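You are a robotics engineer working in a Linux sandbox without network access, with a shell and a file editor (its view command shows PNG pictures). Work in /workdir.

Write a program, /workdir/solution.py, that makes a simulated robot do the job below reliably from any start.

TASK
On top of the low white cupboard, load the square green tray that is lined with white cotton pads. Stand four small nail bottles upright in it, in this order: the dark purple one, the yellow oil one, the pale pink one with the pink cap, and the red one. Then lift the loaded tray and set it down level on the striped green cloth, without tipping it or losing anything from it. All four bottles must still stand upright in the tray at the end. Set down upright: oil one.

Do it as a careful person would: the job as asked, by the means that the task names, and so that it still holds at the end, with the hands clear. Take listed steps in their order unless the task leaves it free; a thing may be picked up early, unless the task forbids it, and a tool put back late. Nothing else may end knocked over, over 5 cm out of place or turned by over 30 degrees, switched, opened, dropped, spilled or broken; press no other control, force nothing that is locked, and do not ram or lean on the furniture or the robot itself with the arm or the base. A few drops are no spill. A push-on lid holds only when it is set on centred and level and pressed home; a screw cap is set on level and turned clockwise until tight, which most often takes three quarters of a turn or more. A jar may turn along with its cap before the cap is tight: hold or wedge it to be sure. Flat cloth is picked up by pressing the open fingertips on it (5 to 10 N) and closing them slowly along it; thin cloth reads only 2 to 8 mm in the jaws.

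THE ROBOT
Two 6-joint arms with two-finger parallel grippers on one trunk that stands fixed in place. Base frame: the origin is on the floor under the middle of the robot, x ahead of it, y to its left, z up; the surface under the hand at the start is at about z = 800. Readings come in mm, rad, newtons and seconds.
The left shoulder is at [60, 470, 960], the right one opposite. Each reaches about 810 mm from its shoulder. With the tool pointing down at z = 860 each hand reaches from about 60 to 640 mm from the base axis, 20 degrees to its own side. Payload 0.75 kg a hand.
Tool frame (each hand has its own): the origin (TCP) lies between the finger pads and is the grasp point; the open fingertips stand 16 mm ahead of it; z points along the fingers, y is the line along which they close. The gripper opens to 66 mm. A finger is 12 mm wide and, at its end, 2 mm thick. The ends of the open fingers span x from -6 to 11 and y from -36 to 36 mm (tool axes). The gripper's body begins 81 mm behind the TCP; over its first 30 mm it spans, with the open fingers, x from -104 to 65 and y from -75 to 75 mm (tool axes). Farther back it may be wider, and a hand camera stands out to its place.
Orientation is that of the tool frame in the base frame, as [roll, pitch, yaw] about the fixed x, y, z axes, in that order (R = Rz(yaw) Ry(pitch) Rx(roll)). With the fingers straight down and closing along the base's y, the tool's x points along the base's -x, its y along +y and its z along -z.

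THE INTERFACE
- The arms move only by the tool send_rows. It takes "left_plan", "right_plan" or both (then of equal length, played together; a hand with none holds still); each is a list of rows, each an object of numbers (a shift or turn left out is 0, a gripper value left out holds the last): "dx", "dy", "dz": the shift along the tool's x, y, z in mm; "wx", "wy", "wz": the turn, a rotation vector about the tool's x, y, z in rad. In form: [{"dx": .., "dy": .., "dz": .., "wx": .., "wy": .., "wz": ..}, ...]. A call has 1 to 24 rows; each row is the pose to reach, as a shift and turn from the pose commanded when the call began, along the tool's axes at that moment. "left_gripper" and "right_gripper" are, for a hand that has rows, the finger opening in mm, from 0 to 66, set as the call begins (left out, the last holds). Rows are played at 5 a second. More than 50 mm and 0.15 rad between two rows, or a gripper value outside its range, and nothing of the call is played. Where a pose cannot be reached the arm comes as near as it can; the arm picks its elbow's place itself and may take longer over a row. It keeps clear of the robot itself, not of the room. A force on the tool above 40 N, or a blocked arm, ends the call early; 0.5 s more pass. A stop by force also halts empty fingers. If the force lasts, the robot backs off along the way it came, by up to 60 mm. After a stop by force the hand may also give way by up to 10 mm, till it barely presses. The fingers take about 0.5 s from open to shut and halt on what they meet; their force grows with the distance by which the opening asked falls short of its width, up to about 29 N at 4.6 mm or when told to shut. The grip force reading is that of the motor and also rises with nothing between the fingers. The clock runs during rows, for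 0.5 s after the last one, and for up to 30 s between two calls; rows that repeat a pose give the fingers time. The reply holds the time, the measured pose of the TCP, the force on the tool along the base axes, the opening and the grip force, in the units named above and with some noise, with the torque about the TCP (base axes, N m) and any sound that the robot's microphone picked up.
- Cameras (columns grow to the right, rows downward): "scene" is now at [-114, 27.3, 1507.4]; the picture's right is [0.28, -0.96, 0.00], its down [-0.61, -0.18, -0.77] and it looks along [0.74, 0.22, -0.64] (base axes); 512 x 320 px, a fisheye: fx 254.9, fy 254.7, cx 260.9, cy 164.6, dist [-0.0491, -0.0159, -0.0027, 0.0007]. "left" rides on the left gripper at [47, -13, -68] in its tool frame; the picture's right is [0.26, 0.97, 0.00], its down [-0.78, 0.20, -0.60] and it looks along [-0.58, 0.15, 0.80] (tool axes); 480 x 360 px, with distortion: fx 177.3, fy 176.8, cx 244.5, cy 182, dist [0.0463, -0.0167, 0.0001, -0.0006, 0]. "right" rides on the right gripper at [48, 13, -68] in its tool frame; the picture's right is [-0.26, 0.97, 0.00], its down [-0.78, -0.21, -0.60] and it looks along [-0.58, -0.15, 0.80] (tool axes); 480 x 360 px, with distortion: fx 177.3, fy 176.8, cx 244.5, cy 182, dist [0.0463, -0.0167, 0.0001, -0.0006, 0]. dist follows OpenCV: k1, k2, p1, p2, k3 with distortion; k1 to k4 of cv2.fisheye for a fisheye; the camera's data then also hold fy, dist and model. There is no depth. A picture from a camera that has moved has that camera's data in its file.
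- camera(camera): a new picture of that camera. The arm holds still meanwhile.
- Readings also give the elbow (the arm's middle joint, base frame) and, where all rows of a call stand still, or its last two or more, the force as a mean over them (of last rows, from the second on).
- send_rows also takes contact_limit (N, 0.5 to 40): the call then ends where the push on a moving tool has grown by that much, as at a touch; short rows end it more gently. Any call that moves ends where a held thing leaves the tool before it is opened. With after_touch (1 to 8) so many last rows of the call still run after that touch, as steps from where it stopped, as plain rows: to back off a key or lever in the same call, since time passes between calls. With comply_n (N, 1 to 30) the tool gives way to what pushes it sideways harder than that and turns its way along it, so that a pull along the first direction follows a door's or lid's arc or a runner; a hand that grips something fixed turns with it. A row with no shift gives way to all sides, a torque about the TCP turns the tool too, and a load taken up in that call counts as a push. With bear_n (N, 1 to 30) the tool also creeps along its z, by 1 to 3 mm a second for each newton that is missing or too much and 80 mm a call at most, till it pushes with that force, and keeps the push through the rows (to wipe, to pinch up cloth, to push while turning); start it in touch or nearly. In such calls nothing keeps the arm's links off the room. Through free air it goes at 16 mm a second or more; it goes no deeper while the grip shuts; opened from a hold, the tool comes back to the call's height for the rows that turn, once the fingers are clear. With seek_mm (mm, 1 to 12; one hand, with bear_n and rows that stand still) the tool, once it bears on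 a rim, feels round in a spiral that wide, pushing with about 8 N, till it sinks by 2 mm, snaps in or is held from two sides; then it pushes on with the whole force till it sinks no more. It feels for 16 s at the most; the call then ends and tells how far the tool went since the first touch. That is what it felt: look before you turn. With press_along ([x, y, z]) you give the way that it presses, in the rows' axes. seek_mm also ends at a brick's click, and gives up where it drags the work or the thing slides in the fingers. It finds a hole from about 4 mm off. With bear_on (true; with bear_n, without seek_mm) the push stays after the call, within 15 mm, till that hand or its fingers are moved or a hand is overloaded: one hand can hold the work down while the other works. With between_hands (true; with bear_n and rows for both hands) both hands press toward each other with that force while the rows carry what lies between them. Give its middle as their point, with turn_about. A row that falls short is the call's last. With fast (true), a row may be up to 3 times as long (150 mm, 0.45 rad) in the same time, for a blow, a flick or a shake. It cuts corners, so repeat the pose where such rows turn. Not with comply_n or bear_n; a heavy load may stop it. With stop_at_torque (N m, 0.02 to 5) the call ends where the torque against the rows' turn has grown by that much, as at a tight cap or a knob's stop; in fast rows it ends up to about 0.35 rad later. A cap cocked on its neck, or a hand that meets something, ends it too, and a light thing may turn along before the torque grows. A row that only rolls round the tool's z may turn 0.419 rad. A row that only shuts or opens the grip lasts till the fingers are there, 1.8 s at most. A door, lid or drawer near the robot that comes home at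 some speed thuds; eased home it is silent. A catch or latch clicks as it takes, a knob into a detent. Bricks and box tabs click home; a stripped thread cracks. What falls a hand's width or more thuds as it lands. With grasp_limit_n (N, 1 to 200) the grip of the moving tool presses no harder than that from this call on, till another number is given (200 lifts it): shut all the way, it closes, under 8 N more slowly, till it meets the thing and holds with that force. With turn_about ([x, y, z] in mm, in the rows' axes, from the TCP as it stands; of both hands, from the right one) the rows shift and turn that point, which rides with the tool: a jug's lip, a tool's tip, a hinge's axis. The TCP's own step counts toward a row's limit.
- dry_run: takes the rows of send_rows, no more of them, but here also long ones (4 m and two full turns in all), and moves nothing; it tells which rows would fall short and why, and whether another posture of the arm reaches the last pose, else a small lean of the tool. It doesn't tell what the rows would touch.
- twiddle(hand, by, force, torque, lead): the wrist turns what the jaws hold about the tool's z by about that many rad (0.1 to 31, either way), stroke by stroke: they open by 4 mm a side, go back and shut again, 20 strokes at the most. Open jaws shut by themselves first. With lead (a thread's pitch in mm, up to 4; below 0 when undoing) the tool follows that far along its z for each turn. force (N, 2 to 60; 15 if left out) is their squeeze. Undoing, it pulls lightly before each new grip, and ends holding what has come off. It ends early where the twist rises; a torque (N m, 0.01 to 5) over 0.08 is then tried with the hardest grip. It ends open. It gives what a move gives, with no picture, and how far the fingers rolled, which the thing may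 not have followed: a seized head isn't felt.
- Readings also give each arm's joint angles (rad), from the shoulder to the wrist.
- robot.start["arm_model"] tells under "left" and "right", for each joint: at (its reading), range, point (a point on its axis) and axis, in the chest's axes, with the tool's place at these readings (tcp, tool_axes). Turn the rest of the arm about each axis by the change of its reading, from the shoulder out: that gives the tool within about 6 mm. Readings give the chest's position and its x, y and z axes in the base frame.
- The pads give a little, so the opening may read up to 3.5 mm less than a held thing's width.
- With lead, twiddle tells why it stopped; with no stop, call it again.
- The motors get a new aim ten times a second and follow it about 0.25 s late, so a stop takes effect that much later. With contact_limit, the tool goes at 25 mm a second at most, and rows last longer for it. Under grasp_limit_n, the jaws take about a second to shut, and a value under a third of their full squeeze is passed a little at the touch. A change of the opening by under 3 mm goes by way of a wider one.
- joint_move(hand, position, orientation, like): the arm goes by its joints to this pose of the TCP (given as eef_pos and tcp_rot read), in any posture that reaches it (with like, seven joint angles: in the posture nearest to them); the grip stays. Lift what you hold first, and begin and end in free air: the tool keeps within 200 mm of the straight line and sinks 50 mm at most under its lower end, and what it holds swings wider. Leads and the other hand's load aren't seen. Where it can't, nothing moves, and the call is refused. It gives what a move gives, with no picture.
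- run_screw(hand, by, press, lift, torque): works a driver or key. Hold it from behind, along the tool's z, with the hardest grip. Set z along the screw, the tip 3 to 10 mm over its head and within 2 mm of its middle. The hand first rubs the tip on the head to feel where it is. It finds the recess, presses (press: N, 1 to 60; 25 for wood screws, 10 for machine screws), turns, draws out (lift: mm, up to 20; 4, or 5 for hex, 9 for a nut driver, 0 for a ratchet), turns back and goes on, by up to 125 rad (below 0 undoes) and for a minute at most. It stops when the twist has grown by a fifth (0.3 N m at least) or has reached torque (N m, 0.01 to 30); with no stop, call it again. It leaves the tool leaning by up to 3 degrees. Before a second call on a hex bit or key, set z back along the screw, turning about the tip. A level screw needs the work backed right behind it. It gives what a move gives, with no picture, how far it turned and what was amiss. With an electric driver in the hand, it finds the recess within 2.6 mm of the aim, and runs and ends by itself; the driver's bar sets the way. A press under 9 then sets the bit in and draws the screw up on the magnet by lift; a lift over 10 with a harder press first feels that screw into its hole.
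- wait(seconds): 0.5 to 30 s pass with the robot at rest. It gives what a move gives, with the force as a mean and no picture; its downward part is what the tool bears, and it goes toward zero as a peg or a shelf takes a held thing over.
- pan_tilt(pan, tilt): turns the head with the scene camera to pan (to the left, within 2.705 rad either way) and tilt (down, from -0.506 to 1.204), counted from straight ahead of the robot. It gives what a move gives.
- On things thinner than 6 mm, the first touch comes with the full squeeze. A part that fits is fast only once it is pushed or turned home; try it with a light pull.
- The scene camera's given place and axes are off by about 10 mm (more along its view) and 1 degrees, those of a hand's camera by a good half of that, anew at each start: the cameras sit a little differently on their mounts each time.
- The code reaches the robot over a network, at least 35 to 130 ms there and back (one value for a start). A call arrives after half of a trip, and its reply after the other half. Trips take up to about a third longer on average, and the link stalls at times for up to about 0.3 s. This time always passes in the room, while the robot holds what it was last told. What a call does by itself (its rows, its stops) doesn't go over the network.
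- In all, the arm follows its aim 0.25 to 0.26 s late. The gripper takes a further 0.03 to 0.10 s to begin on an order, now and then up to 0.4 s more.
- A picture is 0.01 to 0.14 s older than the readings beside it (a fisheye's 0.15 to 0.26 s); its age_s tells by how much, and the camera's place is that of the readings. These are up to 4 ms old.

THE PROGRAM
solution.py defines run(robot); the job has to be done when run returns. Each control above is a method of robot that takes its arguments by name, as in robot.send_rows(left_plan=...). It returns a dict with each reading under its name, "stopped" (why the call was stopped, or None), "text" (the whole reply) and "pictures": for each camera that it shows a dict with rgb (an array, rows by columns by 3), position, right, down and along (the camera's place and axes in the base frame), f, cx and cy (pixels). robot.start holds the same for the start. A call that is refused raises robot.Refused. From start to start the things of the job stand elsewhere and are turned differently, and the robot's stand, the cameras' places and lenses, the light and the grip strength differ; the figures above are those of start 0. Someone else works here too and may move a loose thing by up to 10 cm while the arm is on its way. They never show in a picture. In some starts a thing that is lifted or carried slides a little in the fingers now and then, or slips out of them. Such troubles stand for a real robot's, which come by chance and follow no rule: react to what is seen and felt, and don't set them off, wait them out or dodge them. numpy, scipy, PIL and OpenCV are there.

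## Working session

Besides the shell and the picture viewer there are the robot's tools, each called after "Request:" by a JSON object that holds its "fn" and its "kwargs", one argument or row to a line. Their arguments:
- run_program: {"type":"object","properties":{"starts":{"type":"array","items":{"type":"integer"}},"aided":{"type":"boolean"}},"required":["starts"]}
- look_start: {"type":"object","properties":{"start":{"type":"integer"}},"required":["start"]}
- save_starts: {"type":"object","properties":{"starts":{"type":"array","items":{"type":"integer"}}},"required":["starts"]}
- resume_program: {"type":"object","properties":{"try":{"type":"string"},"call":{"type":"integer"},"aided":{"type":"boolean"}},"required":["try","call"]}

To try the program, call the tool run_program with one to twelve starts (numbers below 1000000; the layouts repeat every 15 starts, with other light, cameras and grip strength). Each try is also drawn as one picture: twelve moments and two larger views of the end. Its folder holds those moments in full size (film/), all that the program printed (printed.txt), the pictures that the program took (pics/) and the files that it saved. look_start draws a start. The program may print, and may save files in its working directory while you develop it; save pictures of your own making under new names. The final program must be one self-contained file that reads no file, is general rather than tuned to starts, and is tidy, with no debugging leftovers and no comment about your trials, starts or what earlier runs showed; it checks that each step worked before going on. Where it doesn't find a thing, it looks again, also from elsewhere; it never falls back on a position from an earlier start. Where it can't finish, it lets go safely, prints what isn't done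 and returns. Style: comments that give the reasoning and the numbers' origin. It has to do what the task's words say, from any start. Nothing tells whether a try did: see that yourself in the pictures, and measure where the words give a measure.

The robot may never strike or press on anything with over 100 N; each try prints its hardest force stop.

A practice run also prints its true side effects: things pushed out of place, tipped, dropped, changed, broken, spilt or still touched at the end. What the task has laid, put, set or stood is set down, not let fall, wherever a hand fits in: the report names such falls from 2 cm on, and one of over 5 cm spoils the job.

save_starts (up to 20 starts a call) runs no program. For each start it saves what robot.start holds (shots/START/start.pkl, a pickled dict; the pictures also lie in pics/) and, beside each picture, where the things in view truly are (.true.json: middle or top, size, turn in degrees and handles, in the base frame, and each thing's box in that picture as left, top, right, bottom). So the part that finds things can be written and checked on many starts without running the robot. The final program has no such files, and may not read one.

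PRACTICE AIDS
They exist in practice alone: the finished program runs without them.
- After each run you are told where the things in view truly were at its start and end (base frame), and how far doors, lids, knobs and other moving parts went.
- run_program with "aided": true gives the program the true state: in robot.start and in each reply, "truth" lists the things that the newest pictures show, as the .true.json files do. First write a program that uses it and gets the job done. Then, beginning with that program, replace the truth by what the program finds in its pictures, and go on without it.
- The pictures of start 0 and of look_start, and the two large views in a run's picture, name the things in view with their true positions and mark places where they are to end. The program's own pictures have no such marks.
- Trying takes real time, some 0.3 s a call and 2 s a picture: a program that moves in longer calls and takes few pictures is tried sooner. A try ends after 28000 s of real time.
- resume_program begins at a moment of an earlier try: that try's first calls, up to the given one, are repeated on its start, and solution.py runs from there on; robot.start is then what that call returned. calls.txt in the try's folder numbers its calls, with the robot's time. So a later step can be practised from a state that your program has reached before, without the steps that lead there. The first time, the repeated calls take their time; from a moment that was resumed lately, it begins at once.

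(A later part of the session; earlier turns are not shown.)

```bash
cd /workdir; ls dev; wc -l dev/p*.py solution.py
```

```text
__pycache__
an1.pkl
an1.py
an10.py
an11.py
an12.py
an13.py
an14.py
an15.py
an16.py
an17.py
an18.py
an19.py
an2.py
an20.py
an21.py
an22.py
an23.py
an24.py
an25.py
an26.py
an27.py
an28.py
an29.py
an3.py
an30.py
an31.py
an32.py
an33.py
an34.py
an4.py
an40.py
an41.py
an42.py
an43.py
an44.py
an45.py
an46.py
an47.py
an48.py
an49.py
an5.py
an50.py
an51.py
an52.py
an53.py
an54.py
an55.py
an56.py
an57.py
an6.py
an7.py
an8.py
an9.py
base.py
build.py
calls.py
ed1.py
ed2.py
edit.py
events.py
exp1.py
exp2.py
exp3.py
exp5.py
final.py
final_029.py
final_043.py
final_047.py
full.sh
inject.py
lags.py
mk.sh
mkviews.py
off.py
old
old_p4.txt
p1_geom.py
p2_arm.py
p3_view.py
p4_find.py
p5_plan.py
p6_job.py
plot.py
reg_cap.py
reg_seek.py
replay.py
showrun.py
spy.py
trace.txt
tracer.py
v029
v038
v043
views.pkl
vis.py
    98 dev/p1_geom.py
   208 dev/p2_arm.py
   401 dev/p3_view.py
   212 dev/p4_find.py
   240 dev/p5_plan.py
   736 dev/p6_job.py
    11 dev/plot.py
  1895 solution.py
  3801 total
```

```bash
cd /workdir/dev; cat p1_geom.py p2_arm.py
```

```text
"""Stands four nail bottles in the green tray, then carries the tray onto the striped cloth.

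The right hand does the work, since it reaches the bottles, the tray and the cloth. The left hand is a second eye.

1. The arms' readings are degrees off, so both hands' cameras and joints are first calibrated on the fingertips and the tray.
2. Each bottle is taken by its cap, with the hand's camera guiding the fingers, is carried low and is stood in the tray.
3. The tray is pinched by one wall, lifted a little and set down on the cloth.

Each step is checked by sight or by the grip. Where one fails, the hand puts down what it holds, all things are sought anew,
a fallen bottle is stood up, and the job goes on from there.

Lengths are in mm and angles in rad. A pose is a place p and a rotation matrix R, in the base frame unless said otherwise.
"""
from contextlib import suppress
from itertools import islice, permutations, product

import cv2
import numpy as np
from scipy.ndimage import gaussian_filter1d, map_coordinates
from scipy.optimize import least_squares
from scipy.spatial.transform import Rotation


# ---------------------------------------------------------------- Geometry

UP = np.array([0.0, 0.0, 1.0])


def unit(v):
    v = np.asarray(v, float)
    return v / (np.linalg.norm(v, axis=-1, keepdims=True) + 1e-12)


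def apart(a, b):
    """The distance of two points as seen from above."""
    return float(np.linalg.norm(np.subtract(a[:2], b[:2])))


def turn(w):
    """The rotation matrix of a rotation vector."""
    return cv2.Rodrigues(np.asarray(w, float).reshape(3))[0]


def turn_of(R):
    """The rotation vector of a rotation matrix."""
    return Rotation.from_matrix(R).as_rotvec()


def yawed(a):
    return turn(a * UP)


def wrap(a, period=2 * np.pi):
    return (a + period / 2) % period - period / 2


def heading(a):
    return np.array([np.cos(a), np.sin(a), 0.0])


def bearing(v):
    return float(np.arctan2(v[1], v[0]))


def pointing(azimuth, lean):
    """Tool axes: fingers down, their tips swung by lean towards azimuth, closing level."""
    return yawed(azimuth) @ turn([0, -lean, 0]) @ np.diag([-1.0, 1.0, -1.0])


def facing(p, target, roll=0.0):
    """Tool axes with which the fingers point from p at target."""
    d = target - p
    return pointing(bearing(d), np.arctan2(np.hypot(d[0], d[1]), -d[2])) @ yawed(roll)


def levelling(a, b):
    """The least turn that takes the direction a to b."""
    w = np.cross(a, b)
    return turn(unit(w) * np.arctan2(np.linalg.norm(w), a @ b))


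def eased(length, step):
    """Fractions of a way that start and end gently, at most step apart."""
    n = int(np.ceil(length / step * np.pi / 2 + 1e-6))
    return (1 - np.cos(np.pi * np.arange(1, n + 1) / n)) / 2


def robust_fit(misses, x, spread, scale):
    """Least squares on misses(x), with x held near 0 by spread. Cauchy's loss lets go of misses well over scale."""
    for _ in range(8):
        r = misses(x)
        J = np.stack([(misses(x + 1e-3 * d) - r) / 1e-3 for d in np.diag(spread)], 1)
        w = 1 / (1 + (r / scale) ** 2)
        step = np.linalg.solve(J.T @ (J * w[:, None]) + np.eye(len(x)), -J.T @ (w * r) - x / spread)
        x = x + step * spread
        if np.abs(J @ step).max() < 0.02:
            break
    return x
from p1_geom import *
#--
# ---------------------------------------------------------------- The arms

JOINTS = [0, 1, 3, 4, 5, 6]     # the third of the seven readings is no joint
MOST_ROWS = 24                  # of one call
# A turn of 1 rad counts as so many mm of way: steps of 30 mm then turn by 0.11 rad, under the 0.15 that a row allows.
TURN_AS_WAY = 280

# A soft joint comes to rest short of its aim: by its sag under the arm's weight, and by its friction against the way it went.
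# For each joint, in degrees: the sag, its growth per 100 mm of reach, the friction, and its growth. These are the gaps between
# aim and reading of the unloaded arm. They are only a first guess, good to LAG_SPREAD; every free move refines them.
LAG = np.radians([[0, 0, 0.1, 0], [-0.7, -0.25, 1.1, 0.12], [0.05, 0, 0.35, 0],
                  [0, 0, 0.2, 0], [-0.15, 0, 0.2, 0], [0, 0, 0.25, 0]])
LAG_SPREAD = np.radians(np.outer([0.05, 0.3, 0.2, 0.15, 0.15, 0.15], [1, 0.4, 0.8, 0.25]))
LAG_NOISE = np.radians(0.22)    # by how much the gap differs from move to move


class Mishap(Exception):
    """A step didn't work; it may be tried again."""


class Chain:
    """An arm's kinematics from robot.start['arm_model']."""

    def __init__(self, model, chest, axes):
        self.at = np.array(model['at'])[JOINTS]
        self.range = np.array(model['range'])[JOINTS]
        self.axes = unit(np.array(model['axis'])[JOINTS] @ axes)
        self.points = np.array(model['point'])[JOINTS] @ axes + chest
        self.tcp = np.array(model['tcp']) @ axes + chest
        self.tool = Rotation.from_matrix((np.array(model['tool_axes']) @ axes).T).as_matrix()
        self.shoulder, elbow, wrist = self.points[[1, 2, 4]]
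        self.hand_length = np.linalg.norm(self.tcp - wrist)
        self.full_reach = np.linalg.norm(elbow - self.shoulder) + np.linalg.norm(wrist - elbow)

    def frames(self, q):
        """The TCP's place and axes, and each joint's axis and point."""
        R, t = np.eye(3), np.zeros(3)
        axes, points = np.empty((6, 3)), np.empty((6, 3))
        for j in range(6):
            axes[j], points[j] = R @ self.axes[j], R @ self.points[j] + t
            R = R @ turn(self.axes[j] * (q[j] - self.at[j]))
            t = points[j] - R @ self.points[j]
        return R @ self.tcp + t, R @ self.tool, axes, points

    def pose(self, q):
        return self.frames(q)[:2]

    def jacobian(self, q):
        p, _, axes, points = self.frames(q)
        return np.vstack([np.cross(axes, p - points).T, axes.T])

    def solve(self, p, R, q):
        """Joint angles near q for this pose, or None. Damped least squares; turns are weighed by the hand's 200 mm."""
        q = np.array(q, float)
        for _ in range(60):
            now, axes_now, axes, points = self.frames(q)
            miss = np.r_[p - now, 200 * turn_of(R @ axes_now.T)]
            if miss @ miss < 1e-4:
                return q
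            J = np.vstack([np.cross(axes, now - points).T, 200 * axes.T])
            step = J.T @ np.linalg.solve(J @ J.T + 9 * np.eye(6), miss)
            q = np.clip(q + step * min(1.0, 0.3 / (np.abs(step).max() + 1e-12)), *self.range.T)
        return None

    def slack(self, p, R):
        """How much farther out the wrist could go at this pose."""
        return self.full_reach - np.linalg.norm(p - self.hand_length * R[:, 2] - self.shoulder)


class Arm:
    """Moves an arm to true poses: it allows for the joints' offsets, and aims ahead by their sag and friction."""

    def __init__(self, robot, side):
        start = robot.start
        self.robot, self.side = robot, side
        self.chain = Chain(start['arm_model'][side], np.array(start['chest position']), np.array(start['chest axes']))
        self.offset = np.zeros(6)       # the joints' true angles less their readings
        self.take(start)
        self.aim = self.q.copy()        # the joint angles last commanded; rows count from their pose
        self.lag, self.lag_doubt = LAG.copy(), LAG_SPREAD[:, :, None] ** 2 * np.eye(4)

    def take(self, reply):
        """Takes the readings. The joint angles are solved from the TCP's pose, which is read more finely than they are."""
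        s = self.side
        joints = np.array(reply[s + '_joint angles'])[JOINTS]
        R = Rotation.from_euler('xyz', reply[s + '_tcp_rot']).as_matrix()
        q = self.chain.solve(np.array(reply[s + '_eef_pos'], float), R, joints)
        self.q = joints if q is None else q
        self.width, self.squeeze = reply[s + '_grip_width'], reply[s + '_finger_force']

    def pose(self):
        return self.chain.pose(self.q + self.offset)

    def play(self, aims, grip=None):
        """One call, with a row for each set of joint angles."""
        p0, R0 = self.chain.pose(self.aim)
        rows = []
        for q in aims:
            p, R = self.chain.pose(q)
            row = np.r_[R0.T @ (p - p0), turn_of(R0.T @ R)]
            rows.append(dict(zip(('dx', 'dy', 'dz', 'wx', 'wy', 'wz'), map(float, row))))
        order = {self.side + '_plan': rows}
        if grip is not None:
            order[self.side + '_gripper'] = float(grip)
        try:
            reply = self.robot.send_rows(**order)
        except self.robot.Refused as refusal:
            raise Mishap('a move of the %s arm was refused: %s' % (self.side, refusal))
        self.take(reply)
        self.aim = self.q.copy() if reply['stopped'] else np.array(aims[-1])
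        if reply['stopped']:
            raise Mishap('the %s arm was stopped: %s' % (self.side, reply['stopped']))

    def hold(self, rows, grip):
        """Stands still for so many rows while the fingers move."""
        self.play([self.aim] * rows, grip)

    def posture(self, p, R):
        """The joint angles for this pose with the wrist bent downward and no joint near its end, or None."""
        if self.chain.slack(p, R) < 8:
            return None
        azimuth = bearing(p - self.chain.hand_length * R[:, 2] - self.chain.shoulder)
        q = self.chain.solve(p, R, [azimuth, 0.3, 1.3, 0, 1.3, wrap(azimuth - bearing(np.cross(R[:, 1], UP)))])
        easy = q is not None and np.abs(q[:, None] - self.chain.range).min() > 0.1 and q[4] > 0.2 and abs(q[3]) < 1.7
        return q if easy else None

    def line(self, p, R, step):
        """Poses on the straight way there, at most step apart."""
        p0, R0 = self.pose()
        w = turn_of(R @ R0.T)
        length = max(np.linalg.norm(p - p0), TURN_AS_WAY * np.linalg.norm(w))
        return [(p0 + (p - p0) * t, turn(w * t) @ R0) for t in eased(length, step)]

    def sweep(self, p, R, step):
        """Poses on the way there with the height changing and all joints turning evenly, which twists none past its end."""
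        start, end = self.q + self.offset, self.posture(p, R)
        if end is None:
            raise Mishap('the %s arm cannot reach %s' % (self.side, np.round(p)))
        rates = np.array([self.chain.jacobian(start + t * (end - start)) @ (end - start) for t in (0, 0.5, 1)])
        length = max(np.linalg.norm(rates[:, :3], axis=1).max(), TURN_AS_WAY * np.linalg.norm(rates[:, 3:], axis=1).max())
        poses, z = [], self.pose()[0][2]
        for t in eased(length, step):
            place, axes = self.chain.pose(start + t * (end - start))
            poses.append((np.r_[place[:2], z + t * (p[2] - z)], axes))
        return poses

    def joints(self, poses):
        """The joints' readings along these true poses."""
        q, path = self.q + self.offset, []
        for p, R in poses:
            q = self.chain.solve(p, R, q)
            if q is None:
                raise Mishap('the %s arm cannot reach %s' % (self.side, np.round(p)))
            path.append(q - self.offset)
        return path

    def lag_terms(self, q, way):
        """What the columns of LAG are multiplied by; reach is counted from 500 mm, the middle of the work."""
        wrist = self.chain.frames(q)[3][4]
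        out = np.full(6, (apart(wrist, self.chain.shoulder) - 500) / 100)
        return np.stack([np.ones(6), out, way, way * out], 1)

    def lead(self, q, way):
        """How far beyond q to aim when the joints come there turning this way (1, -1 or 0 each)."""
        return (self.lag * self.lag_terms(q, way)).sum(1)

    def learn(self, q, way, lag, joints):
        """A Kalman step on the lag of these joints. A surprise counts for a degree at most, as it may be a touch."""
        terms = self.lag_terms(q, way)
        for j in joints:
            gain = self.lag_doubt[j] @ terms[j]
            gain /= terms[j] @ gain + LAG_NOISE ** 2
            self.lag[j] += gain * np.clip(lag[j] - self.lag[j] @ terms[j], -0.015, 0.015)
            self.lag_doubt[j] -= np.outer(gain, terms[j] @ self.lag_doubt[j])

    def follow(self, poses, grip=None, free=True, again=None):
        """Goes through the poses. free: nothing is touched or weighs on the hand, so the move tells of the joints' lag.
        Gives by how much each joint fell short; passed as again, most of that is added to the next try."""
        path = self.joints(poses)
        aims, before, first, way = [], self.q, self.q, np.zeros(6)
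        for q in path:
            way = np.where(np.abs(q - before) > np.radians(0.03), np.sign(q - before), way)
            if not aims:        # a first row takes up most of the friction, so that all joints start together
                aims.append(before + self.lead(before, 0.85 * way))
            aims.append(q + self.lead(q, way))
            before = q
        if again is not None:
            aims[-1] += 0.8 * again * (again * way > 0)
        # Two rows let the arm, 0.25 s late, arrive. The last one drops the lead against friction, or the arm would creep on.
        last = aims[-1]
        aims += [last, last, path[-1] + self.lead(path[-1], 0 * way)]
        for k in range(0, len(aims), MOST_ROWS):
            self.play(aims[k:k + MOST_ROWS], None if k else grip)
        if free:
            self.learn(self.q, way, last - self.q, np.flatnonzero((self.q - first) * way > np.radians(0.15)))
        short = last - self.q - self.lead(self.q, way)
        return short * (short * way > 0)

    def move(self, p, R=None, step=30.0, within=None, grip=None, free=True):
        """Goes straight to p, R, at most step mm a row. With within, it corrects itself till it is that near."""
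        R = self.pose()[1] if R is None else R
        short = self.follow(self.line(p, R, step), grip, free)
        for _ in range(3):
            if within is None or np.linalg.norm(self.pose()[0] - p) < within:
                break
            short = self.follow(self.line(p, R, step), None, free, short)
```

```bash
cd /workdir/dev; cat p5_plan.py
```

```text
from p4_find import *
#--
# ---------------------------------------------------------------- Plans for the right hand

PAD = np.array([5.0, 0.0, 11.0])    # the middle of the fingertips' pads, tool frame
CARRY = 22.0            # a carried bottle's foot clears the tray's walls by 10 mm
GRIP_HEIGHT = 49.0      # low on the cap: a bottle that slides then lands on its foot while the pads still keep it upright
LYING_GRIP = 60.0       # a lying bottle is taken farther from its body, which the leaning fingers would meet
SLACK = 24.0            # nearer to the stretched arm, the joints' friction reads as a force that stops the move
ROOM = 12.0             # twice what the soft arm may stray from its way
LEG = 40.0              # a bottle is carried so far between two checks of the grip
# Openings: round a cap of 19 mm with room for error, just free of it between its neighbours, and astride a wall of 3 mm.
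OPEN_PICK, OPEN_PLACE, OPEN_WALL, OPEN_WIDE = 46.0, 32.0, 13.0, 66.0
RAISE_LEAN = np.radians(36)     # standing a bottle up turns the hand by 90 degrees, so it has to lean the other way first
MOST_TURN = np.radians(25)      # the tray is squared to the cloth, but stays under the 30 degrees that count as turned
SAG = np.radians(1.0)           # the pads give about so much under the loaded tray


def hand_points(width):
    """Points on the right hand's fingers, rail, camera and bracket (tool frame), from the given sizes and the pictures."""
    sections = [a + t * (b - a) for a, b in zip(FINGER_HULL, FINGER_HULL[1:]) for t in (0, 1 / 3, 2 / 3)]
    finger = np.array([c[k] + t * (c[k + 2] - c[k]) for c in sections for k in (0, 1) for t in np.linspace(0, 1, 4)])
    rail = [[x, y, z] for x in (-21, 0, 21) for y in np.linspace(-75, 75, 13) for z in (-72, -95)]
    camera = [[x, y, z] for x, z in ((41, -73), (54, -64), (60, -72), (65, -81)) for y in (3, 15, 27)]
    bracket = [[x, y, z] for x, z in ((-55, -105), (-80, -105), (-104, -105), (-104, -135)) for y in (-25, 0, 25)]
    return np.vstack([*fingers(finger, width), rail, camera, bracket])


HAND = {width: hand_points(width) for width in (OPEN_PICK, OPEN_PLACE, OPEN_WALL)}


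def grip_height(held):
    """How high over its foot the pads hold a bottle given in the tool frame."""
    return (PAD - held.foot) @ held.axis


def gripped(bottle):
    """The bottle (tool frame) as the shut fingers hold it: in their middle plane."""
    height, axis = grip_height(bottle), unit(bottle.axis * [1, 0, 1])
    return Bottle(bottle.kind, bottle.at(height) * [1, 0, 1] - height * axis, axis)


class Block:
    """A square obstacle, by the pose of its underside's middle, half its side and its height."""

    def __init__(self, square, half, high):
        self.square, self.half, self.top = square, half, square[0][2] + high

    def distance(self, points):
        return np.maximum(off_middle(points, self.square) - self.half, points[..., 2] - self.top)


def room(points, others):
    """The least distance from points to the other bottles or blocks."""
    return min([b.distance(points).min() for b in others] + [100.0])


def rim_distance(points, tray):
    """The least distance from points to the tray's walls."""
    return np.maximum(np.abs(off_middle(points, tray) - WALL) - 1.5, points[:, 2] - tray[0][2] - TRAY_HIGH).min()


def merit(free):
    """What so much room is worth, in mm: more than ROOM nothing more, the last few millimetres much.
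    The plans weigh each radian of an awkward pose against a few mm of it."""
    return min(free, ROOM) - 3 * max(5 - free, 0)


def plan_pick(chain, bottle, others):
    """The best way to take a standing bottle by its cap. The hand leans as little as lets it reach,
    but by 18 degrees, so that its camera sees the cap from the side. Gives (merit, p, R) or None."""
    cap, options = bottle.at(GRIP_HEIGHT), []
    for swing in np.radians([0, 12, -12, 24, -24, 36, -36, 50, -50]):
        for lean in np.radians(np.arange(18, 71, 2)):
            R = pointing(bearing(cap - chain.shoulder) + swing, lean)
            p = cap - R @ PAD
            if chain.slack(p + CARRY * UP, R) >= SLACK:
                options.append((merit(room(p + HAND[OPEN_PICK] @ R.T, others)) - 3 * abs(swing) - 12 * lean, p, R))
                break
    return max(options, key=lambda o: o[0], default=None)


def standing_poses(chain, held, R, spot):
    """The hand's poses within reach at which the held bottle stands on spot, as (swing from the arm's line, p, R)."""
    R = levelling(R @ held.axis, UP) @ R
    radial = bearing(spot - chain.shoulder) - bearing(np.cross(R[:, 1], UP))
    for swing in np.radians([0, 15, -15, 30, -30, 45, -45, 60, -60]):
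        turned = yawed(radial + swing) @ R
        p = spot - turned @ held.foot
        if chain.slack(p + CARRY * UP, turned) >= SLACK:
            yield swing, p, turned


def plan_place(chain, held, R, spot, others):
    """The best way to stand the held bottle on spot. Gives (merit, p, R) or None."""
    options = [(merit(room(p + HAND[OPEN_PLACE] @ turned.T, others)) - 4 * abs(swing), p, turned)
               for swing, p, turned in standing_poses(chain, held, R, spot)]
    return max(options, key=lambda o: o[0], default=None)


def plan_spots(chain, waiting, spots, loaded):
    """Of all ways to share out the free spots, takes the one that leaves the hand the most room
    and the bottles the freest ways. Gives the first waiting bottle's spot."""
    def total(order):
        value, placed = 0, list(loaded)
        for k, (bottle, spot) in enumerate(zip(waiting, order)):
            others = placed + waiting[k + 1:]
            pick = plan_pick(chain, bottle, others)
            if pick:
                place = plan_place(chain, bottle.seen_from(*pick[1:]), pick[2], spot, others)
                way = np.linspace(bottle.foot, spot, 20) + CARRY * UP
                value += pick[0] + (place[0] if place else -100) + 0.3 * min(room(way, others), 35)
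            placed.append(Bottle(bottle.kind, spot))
        return value
    return max(permutations(spots, min(len(waiting), len(spots))), key=total)[0]


def plan_carry(chain, held, start, goal, others):
    """The shortest low way for the held bottle round the others, straight or by one corner.
    Gives its poses, at most LEG apart, or None."""
    (p0, R0), (p1, R1) = start, goal
    a, b, w = p0 + R0 @ held.foot, p1 + R1 @ held.foot, turn_of(R1 @ R0.T)
    points = np.vstack([HAND[OPEN_PLACE], held.points()])
    need = min(ROOM, room(p0 + points @ R0.T, others) - 1, room(p1 + points @ R1.T, others) - 1)

    def length(corner):
        return np.linalg.norm(corner - a) + np.linalg.norm(corner - b)

    def poses(corner, step):
        marks = [0, np.linalg.norm(corner - a), length(corner)]
        for begin, end in zip(marks, marks[1:]):
            for s in np.linspace(begin, end, int((end - begin) / step) + 2)[1:]:
                R = turn(w * s / (marks[2] + 1e-6)) @ R0
                yield np.array([np.interp(s, marks, k) for k in zip(a, corner, b)]) - R @ held.foot, R
    # No corner lies far ahead of or behind the ends: other things stand at the back, and in front is the cupboard's edge.
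    steps = np.arange(-192, 193, 16.0)
    ways = (a + b) / 2 + level_grid(steps[np.abs(steps) < abs(a[0] - b[0]) / 2 + 45], steps, 0).reshape(-1, 3)
    for corner in sorted(ways, key=lambda c: length(c) + 0.01 * np.linalg.norm(2 * c - a - b)):
        if all(chain.slack(p, R) >= SLACK - 8 and room(p + points @ R.T, others) >= need for p, R in poses(corner, 8)):
            return list(poses(corner, LEG)) if length(corner) > LEG else [goal]
    return None


def rights(held):
    """Whether a bottle held so (tool frame) can be stood up: it is held by the middle of its cap,
    and the hand will then lean by 56 degrees at most, with its camera underneath as always."""
    return held.axis[0] < 0 and held.axis[2] < -0.55 and abs(grip_height(held) - LYING_GRIP) < 5


def fallen_grasps(chain, bottle, obstacles, tray, floor):
    """Ways to take a fallen bottle by its cap or its body, the best first, as (opening, p, R)."""
    level, options = unit(bottle.axis * [1, 1, 0]), []
    pitches, rolls = np.radians(np.arange(-48, 49, 12)), np.radians(np.arange(-45, 46, 9))
    for sign, skew, pitch, roll in product((1, -1), (0, 0.4, -0.4), pitches, rolls):
        R = yawed(skew) @ turn(roll * level) @ pointing(bearing(sign * level), pitch)
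        for height, width in ((LYING_GRIP, OPEN_PLACE), (CAP_TOP - 7, OPEN_PLACE), (BODY_HIGH / 2, OPEN_PICK)):
            p = bottle.at(height) - R @ PAD
            if chain.slack(p + 60 * UP, R) < SLACK:
                continue
            rise = max(floor + 3 - (p + HAND[width] @ R.T)[:, 2].min(), 0)      # keeps the lower finger off the floor
            p[2] += rise
            cloud = np.vstack([p + (HAND[width] - [0, 0, k]) @ R.T for k in (0, 25)])
            free = min(room(cloud, obstacles), 3 * rim_distance(cloud, tray))       # grazing the tray does no harm
            if rise < 5 and free > 1:
                cost = 15 * abs(skew) + 5 * abs(roll) + 2 * abs(pitch) + rise + 0.1 * abs(height - LYING_GRIP)
                options.append((merit(free) - cost + 8 * rights(bottle.seen_from(p, R)), width, p, R))
    return [option[1:] for option in sorted(options, key=lambda o: -o[0])]


def plan_beds(hand, kind, places, obstacles, cloth):
    """Ways to lay a bottle down so that it can then be stood up, the best first: with its cap to the side or towards
    the arm, with room to spare should it roll, and best on the cloth, where it hardly does."""
    beds = []
    for place, swing in product(places, np.radians([90, -90, 115, -115, 135, -135])):
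        axis = heading(bearing(place - hand.chain.shoulder) + swing)
        bed = Bottle(kind, place + BODY_RADIUS * UP - BODY_HIGH / 2 * axis, axis)
        R = pointing(bearing(axis), -RAISE_LEAN)
        p = bed.at(LYING_GRIP) - R @ PAD
        points = np.vstack([bed.points(), p + HAND[OPEN_PLACE] @ R.T])
        free = min(room(points, obstacles), hand.chain.slack(p + 60 * UP, R) - SLACK)
        if free > 2 * ROOM and can_lift(hand, p, R):
            beds.append((min(free, 50) - 3 * abs(swing) - 0.1 * off_middle(place, cloth), bed))
    return [bed for _, bed in sorted(beds, key=lambda b: -b[0])]


def can_lift(hand, p, R):
    """Whether the hand easily takes this pose, and also one from which what it holds passes over the caps."""
    return hand.chain.slack(p, R) > SLACK and all(hand.posture(p + z * UP, R) is not None for z in (0, 90))


def plan_rescue(hand, bottle, grasps, spots, beds, obstacles):
    """The first of the grasps from which a fallen bottle can be stood on one of spots, or else laid as one of beds.
    Gives (opening, the grasp, the pose at the end) or None."""
    def ends(held, R):
        for spot in spots if rights(held) else ():
            # Best with the fingers pointing ahead: the low wrist is then well bent, and far from the things at the back.
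            yield from sorted((pose[1:] for pose in standing_poses(hand.chain, held, R, spot)), key=lambda pose: -pose[1][0, 2])
        axis = R @ held.axis
        for bed in beds:
            turned = yawed(bearing(bed.axis) - bearing(axis)) @ levelling(axis, unit(axis * [1, 1, 0])) @ R
            yield bed.foot - turned @ held.foot, turned
    for width, p, R in grasps:
        if can_lift(hand, p, R):
            for there, turned in ends(gripped(bottle.seen_from(p, R)), R):
                if room(there + HAND[width] @ turned.T, obstacles) > ROOM and can_lift(hand, there, turned):
                    return width, (p, R), (there, turned)
    return None


def tray_spots(tray, wall):
    """Four places, alike on both sides of the grip so that the tray hangs level. The load pries the fingers open
    by its moment about the gripped wall, so the bottles crowd round the inner finger: 5 mm or more from it
    and from the walls, and 9 mm from each other."""
    out, along = SIDES[wall], np.cross(UP, SIDES[wall])
    return [tray[0] + tray[1] @ ((WALL - back) * out + s * aside * along + TRAY_FLOOR * UP)
            for back, aside in ((58, 21.5), (24, 41.5)) for s in (1, -1)]


def plan_tray(hand, tray, goal, by, bottles):
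    """The best grip on the middle of a wall, fingers down, with which the hand can bring the tray to goal and turn it so far.
    Without bottles, it reckons with them on their spots. Gives (wall, p, R) or None."""
    options = []
    for wall, sign, shift in product(range(4), (1, -1), np.arange(-9, 10, 1.5)):
        out = tray[1] @ SIDES[wall]
        along = np.cross(UP, out)
        R = turn(SAG * along) @ pointing(bearing(sign * along), 0)
        p = tray[0] + WALL * out + shift * along + TRAY_FLOOR * UP - R @ FINGER_END
        ends = [(p + 60 * UP, R), (goal + yawed(by) @ (p - tray[0]), yawed(by) @ R)]
        slack = min(hand.chain.slack(*end) for end in ends)
        roll = max(abs(wrap(bearing(-axes[:, 0]) - bearing(place - hand.chain.shoulder))) for place, axes in ends)
        load = bottles or [Bottle('', spot) for spot in tray_spots(tray, wall)]
        free, lever = room(p + HAND[OPEN_WALL] @ R.T, load), apart(p, np.mean([b.foot for b in load], 0))
        camera_inside = R[:, 1] @ out < 0       # it would hang just over a cap, and see little else
        if slack >= SLACK / 2:
            cost = 0.4 * lever + 6 * camera_inside + 0.25 * abs(shift) + roll - 0.05 * min(slack, 90)
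            options.append((merit(free) - cost, ends, (wall, p, R)))
    for _, ends, plan in sorted(options, key=lambda o: -o[0]):
        if all(hand.posture(*end) is not None for end in ends):
            return plan
    return None
```

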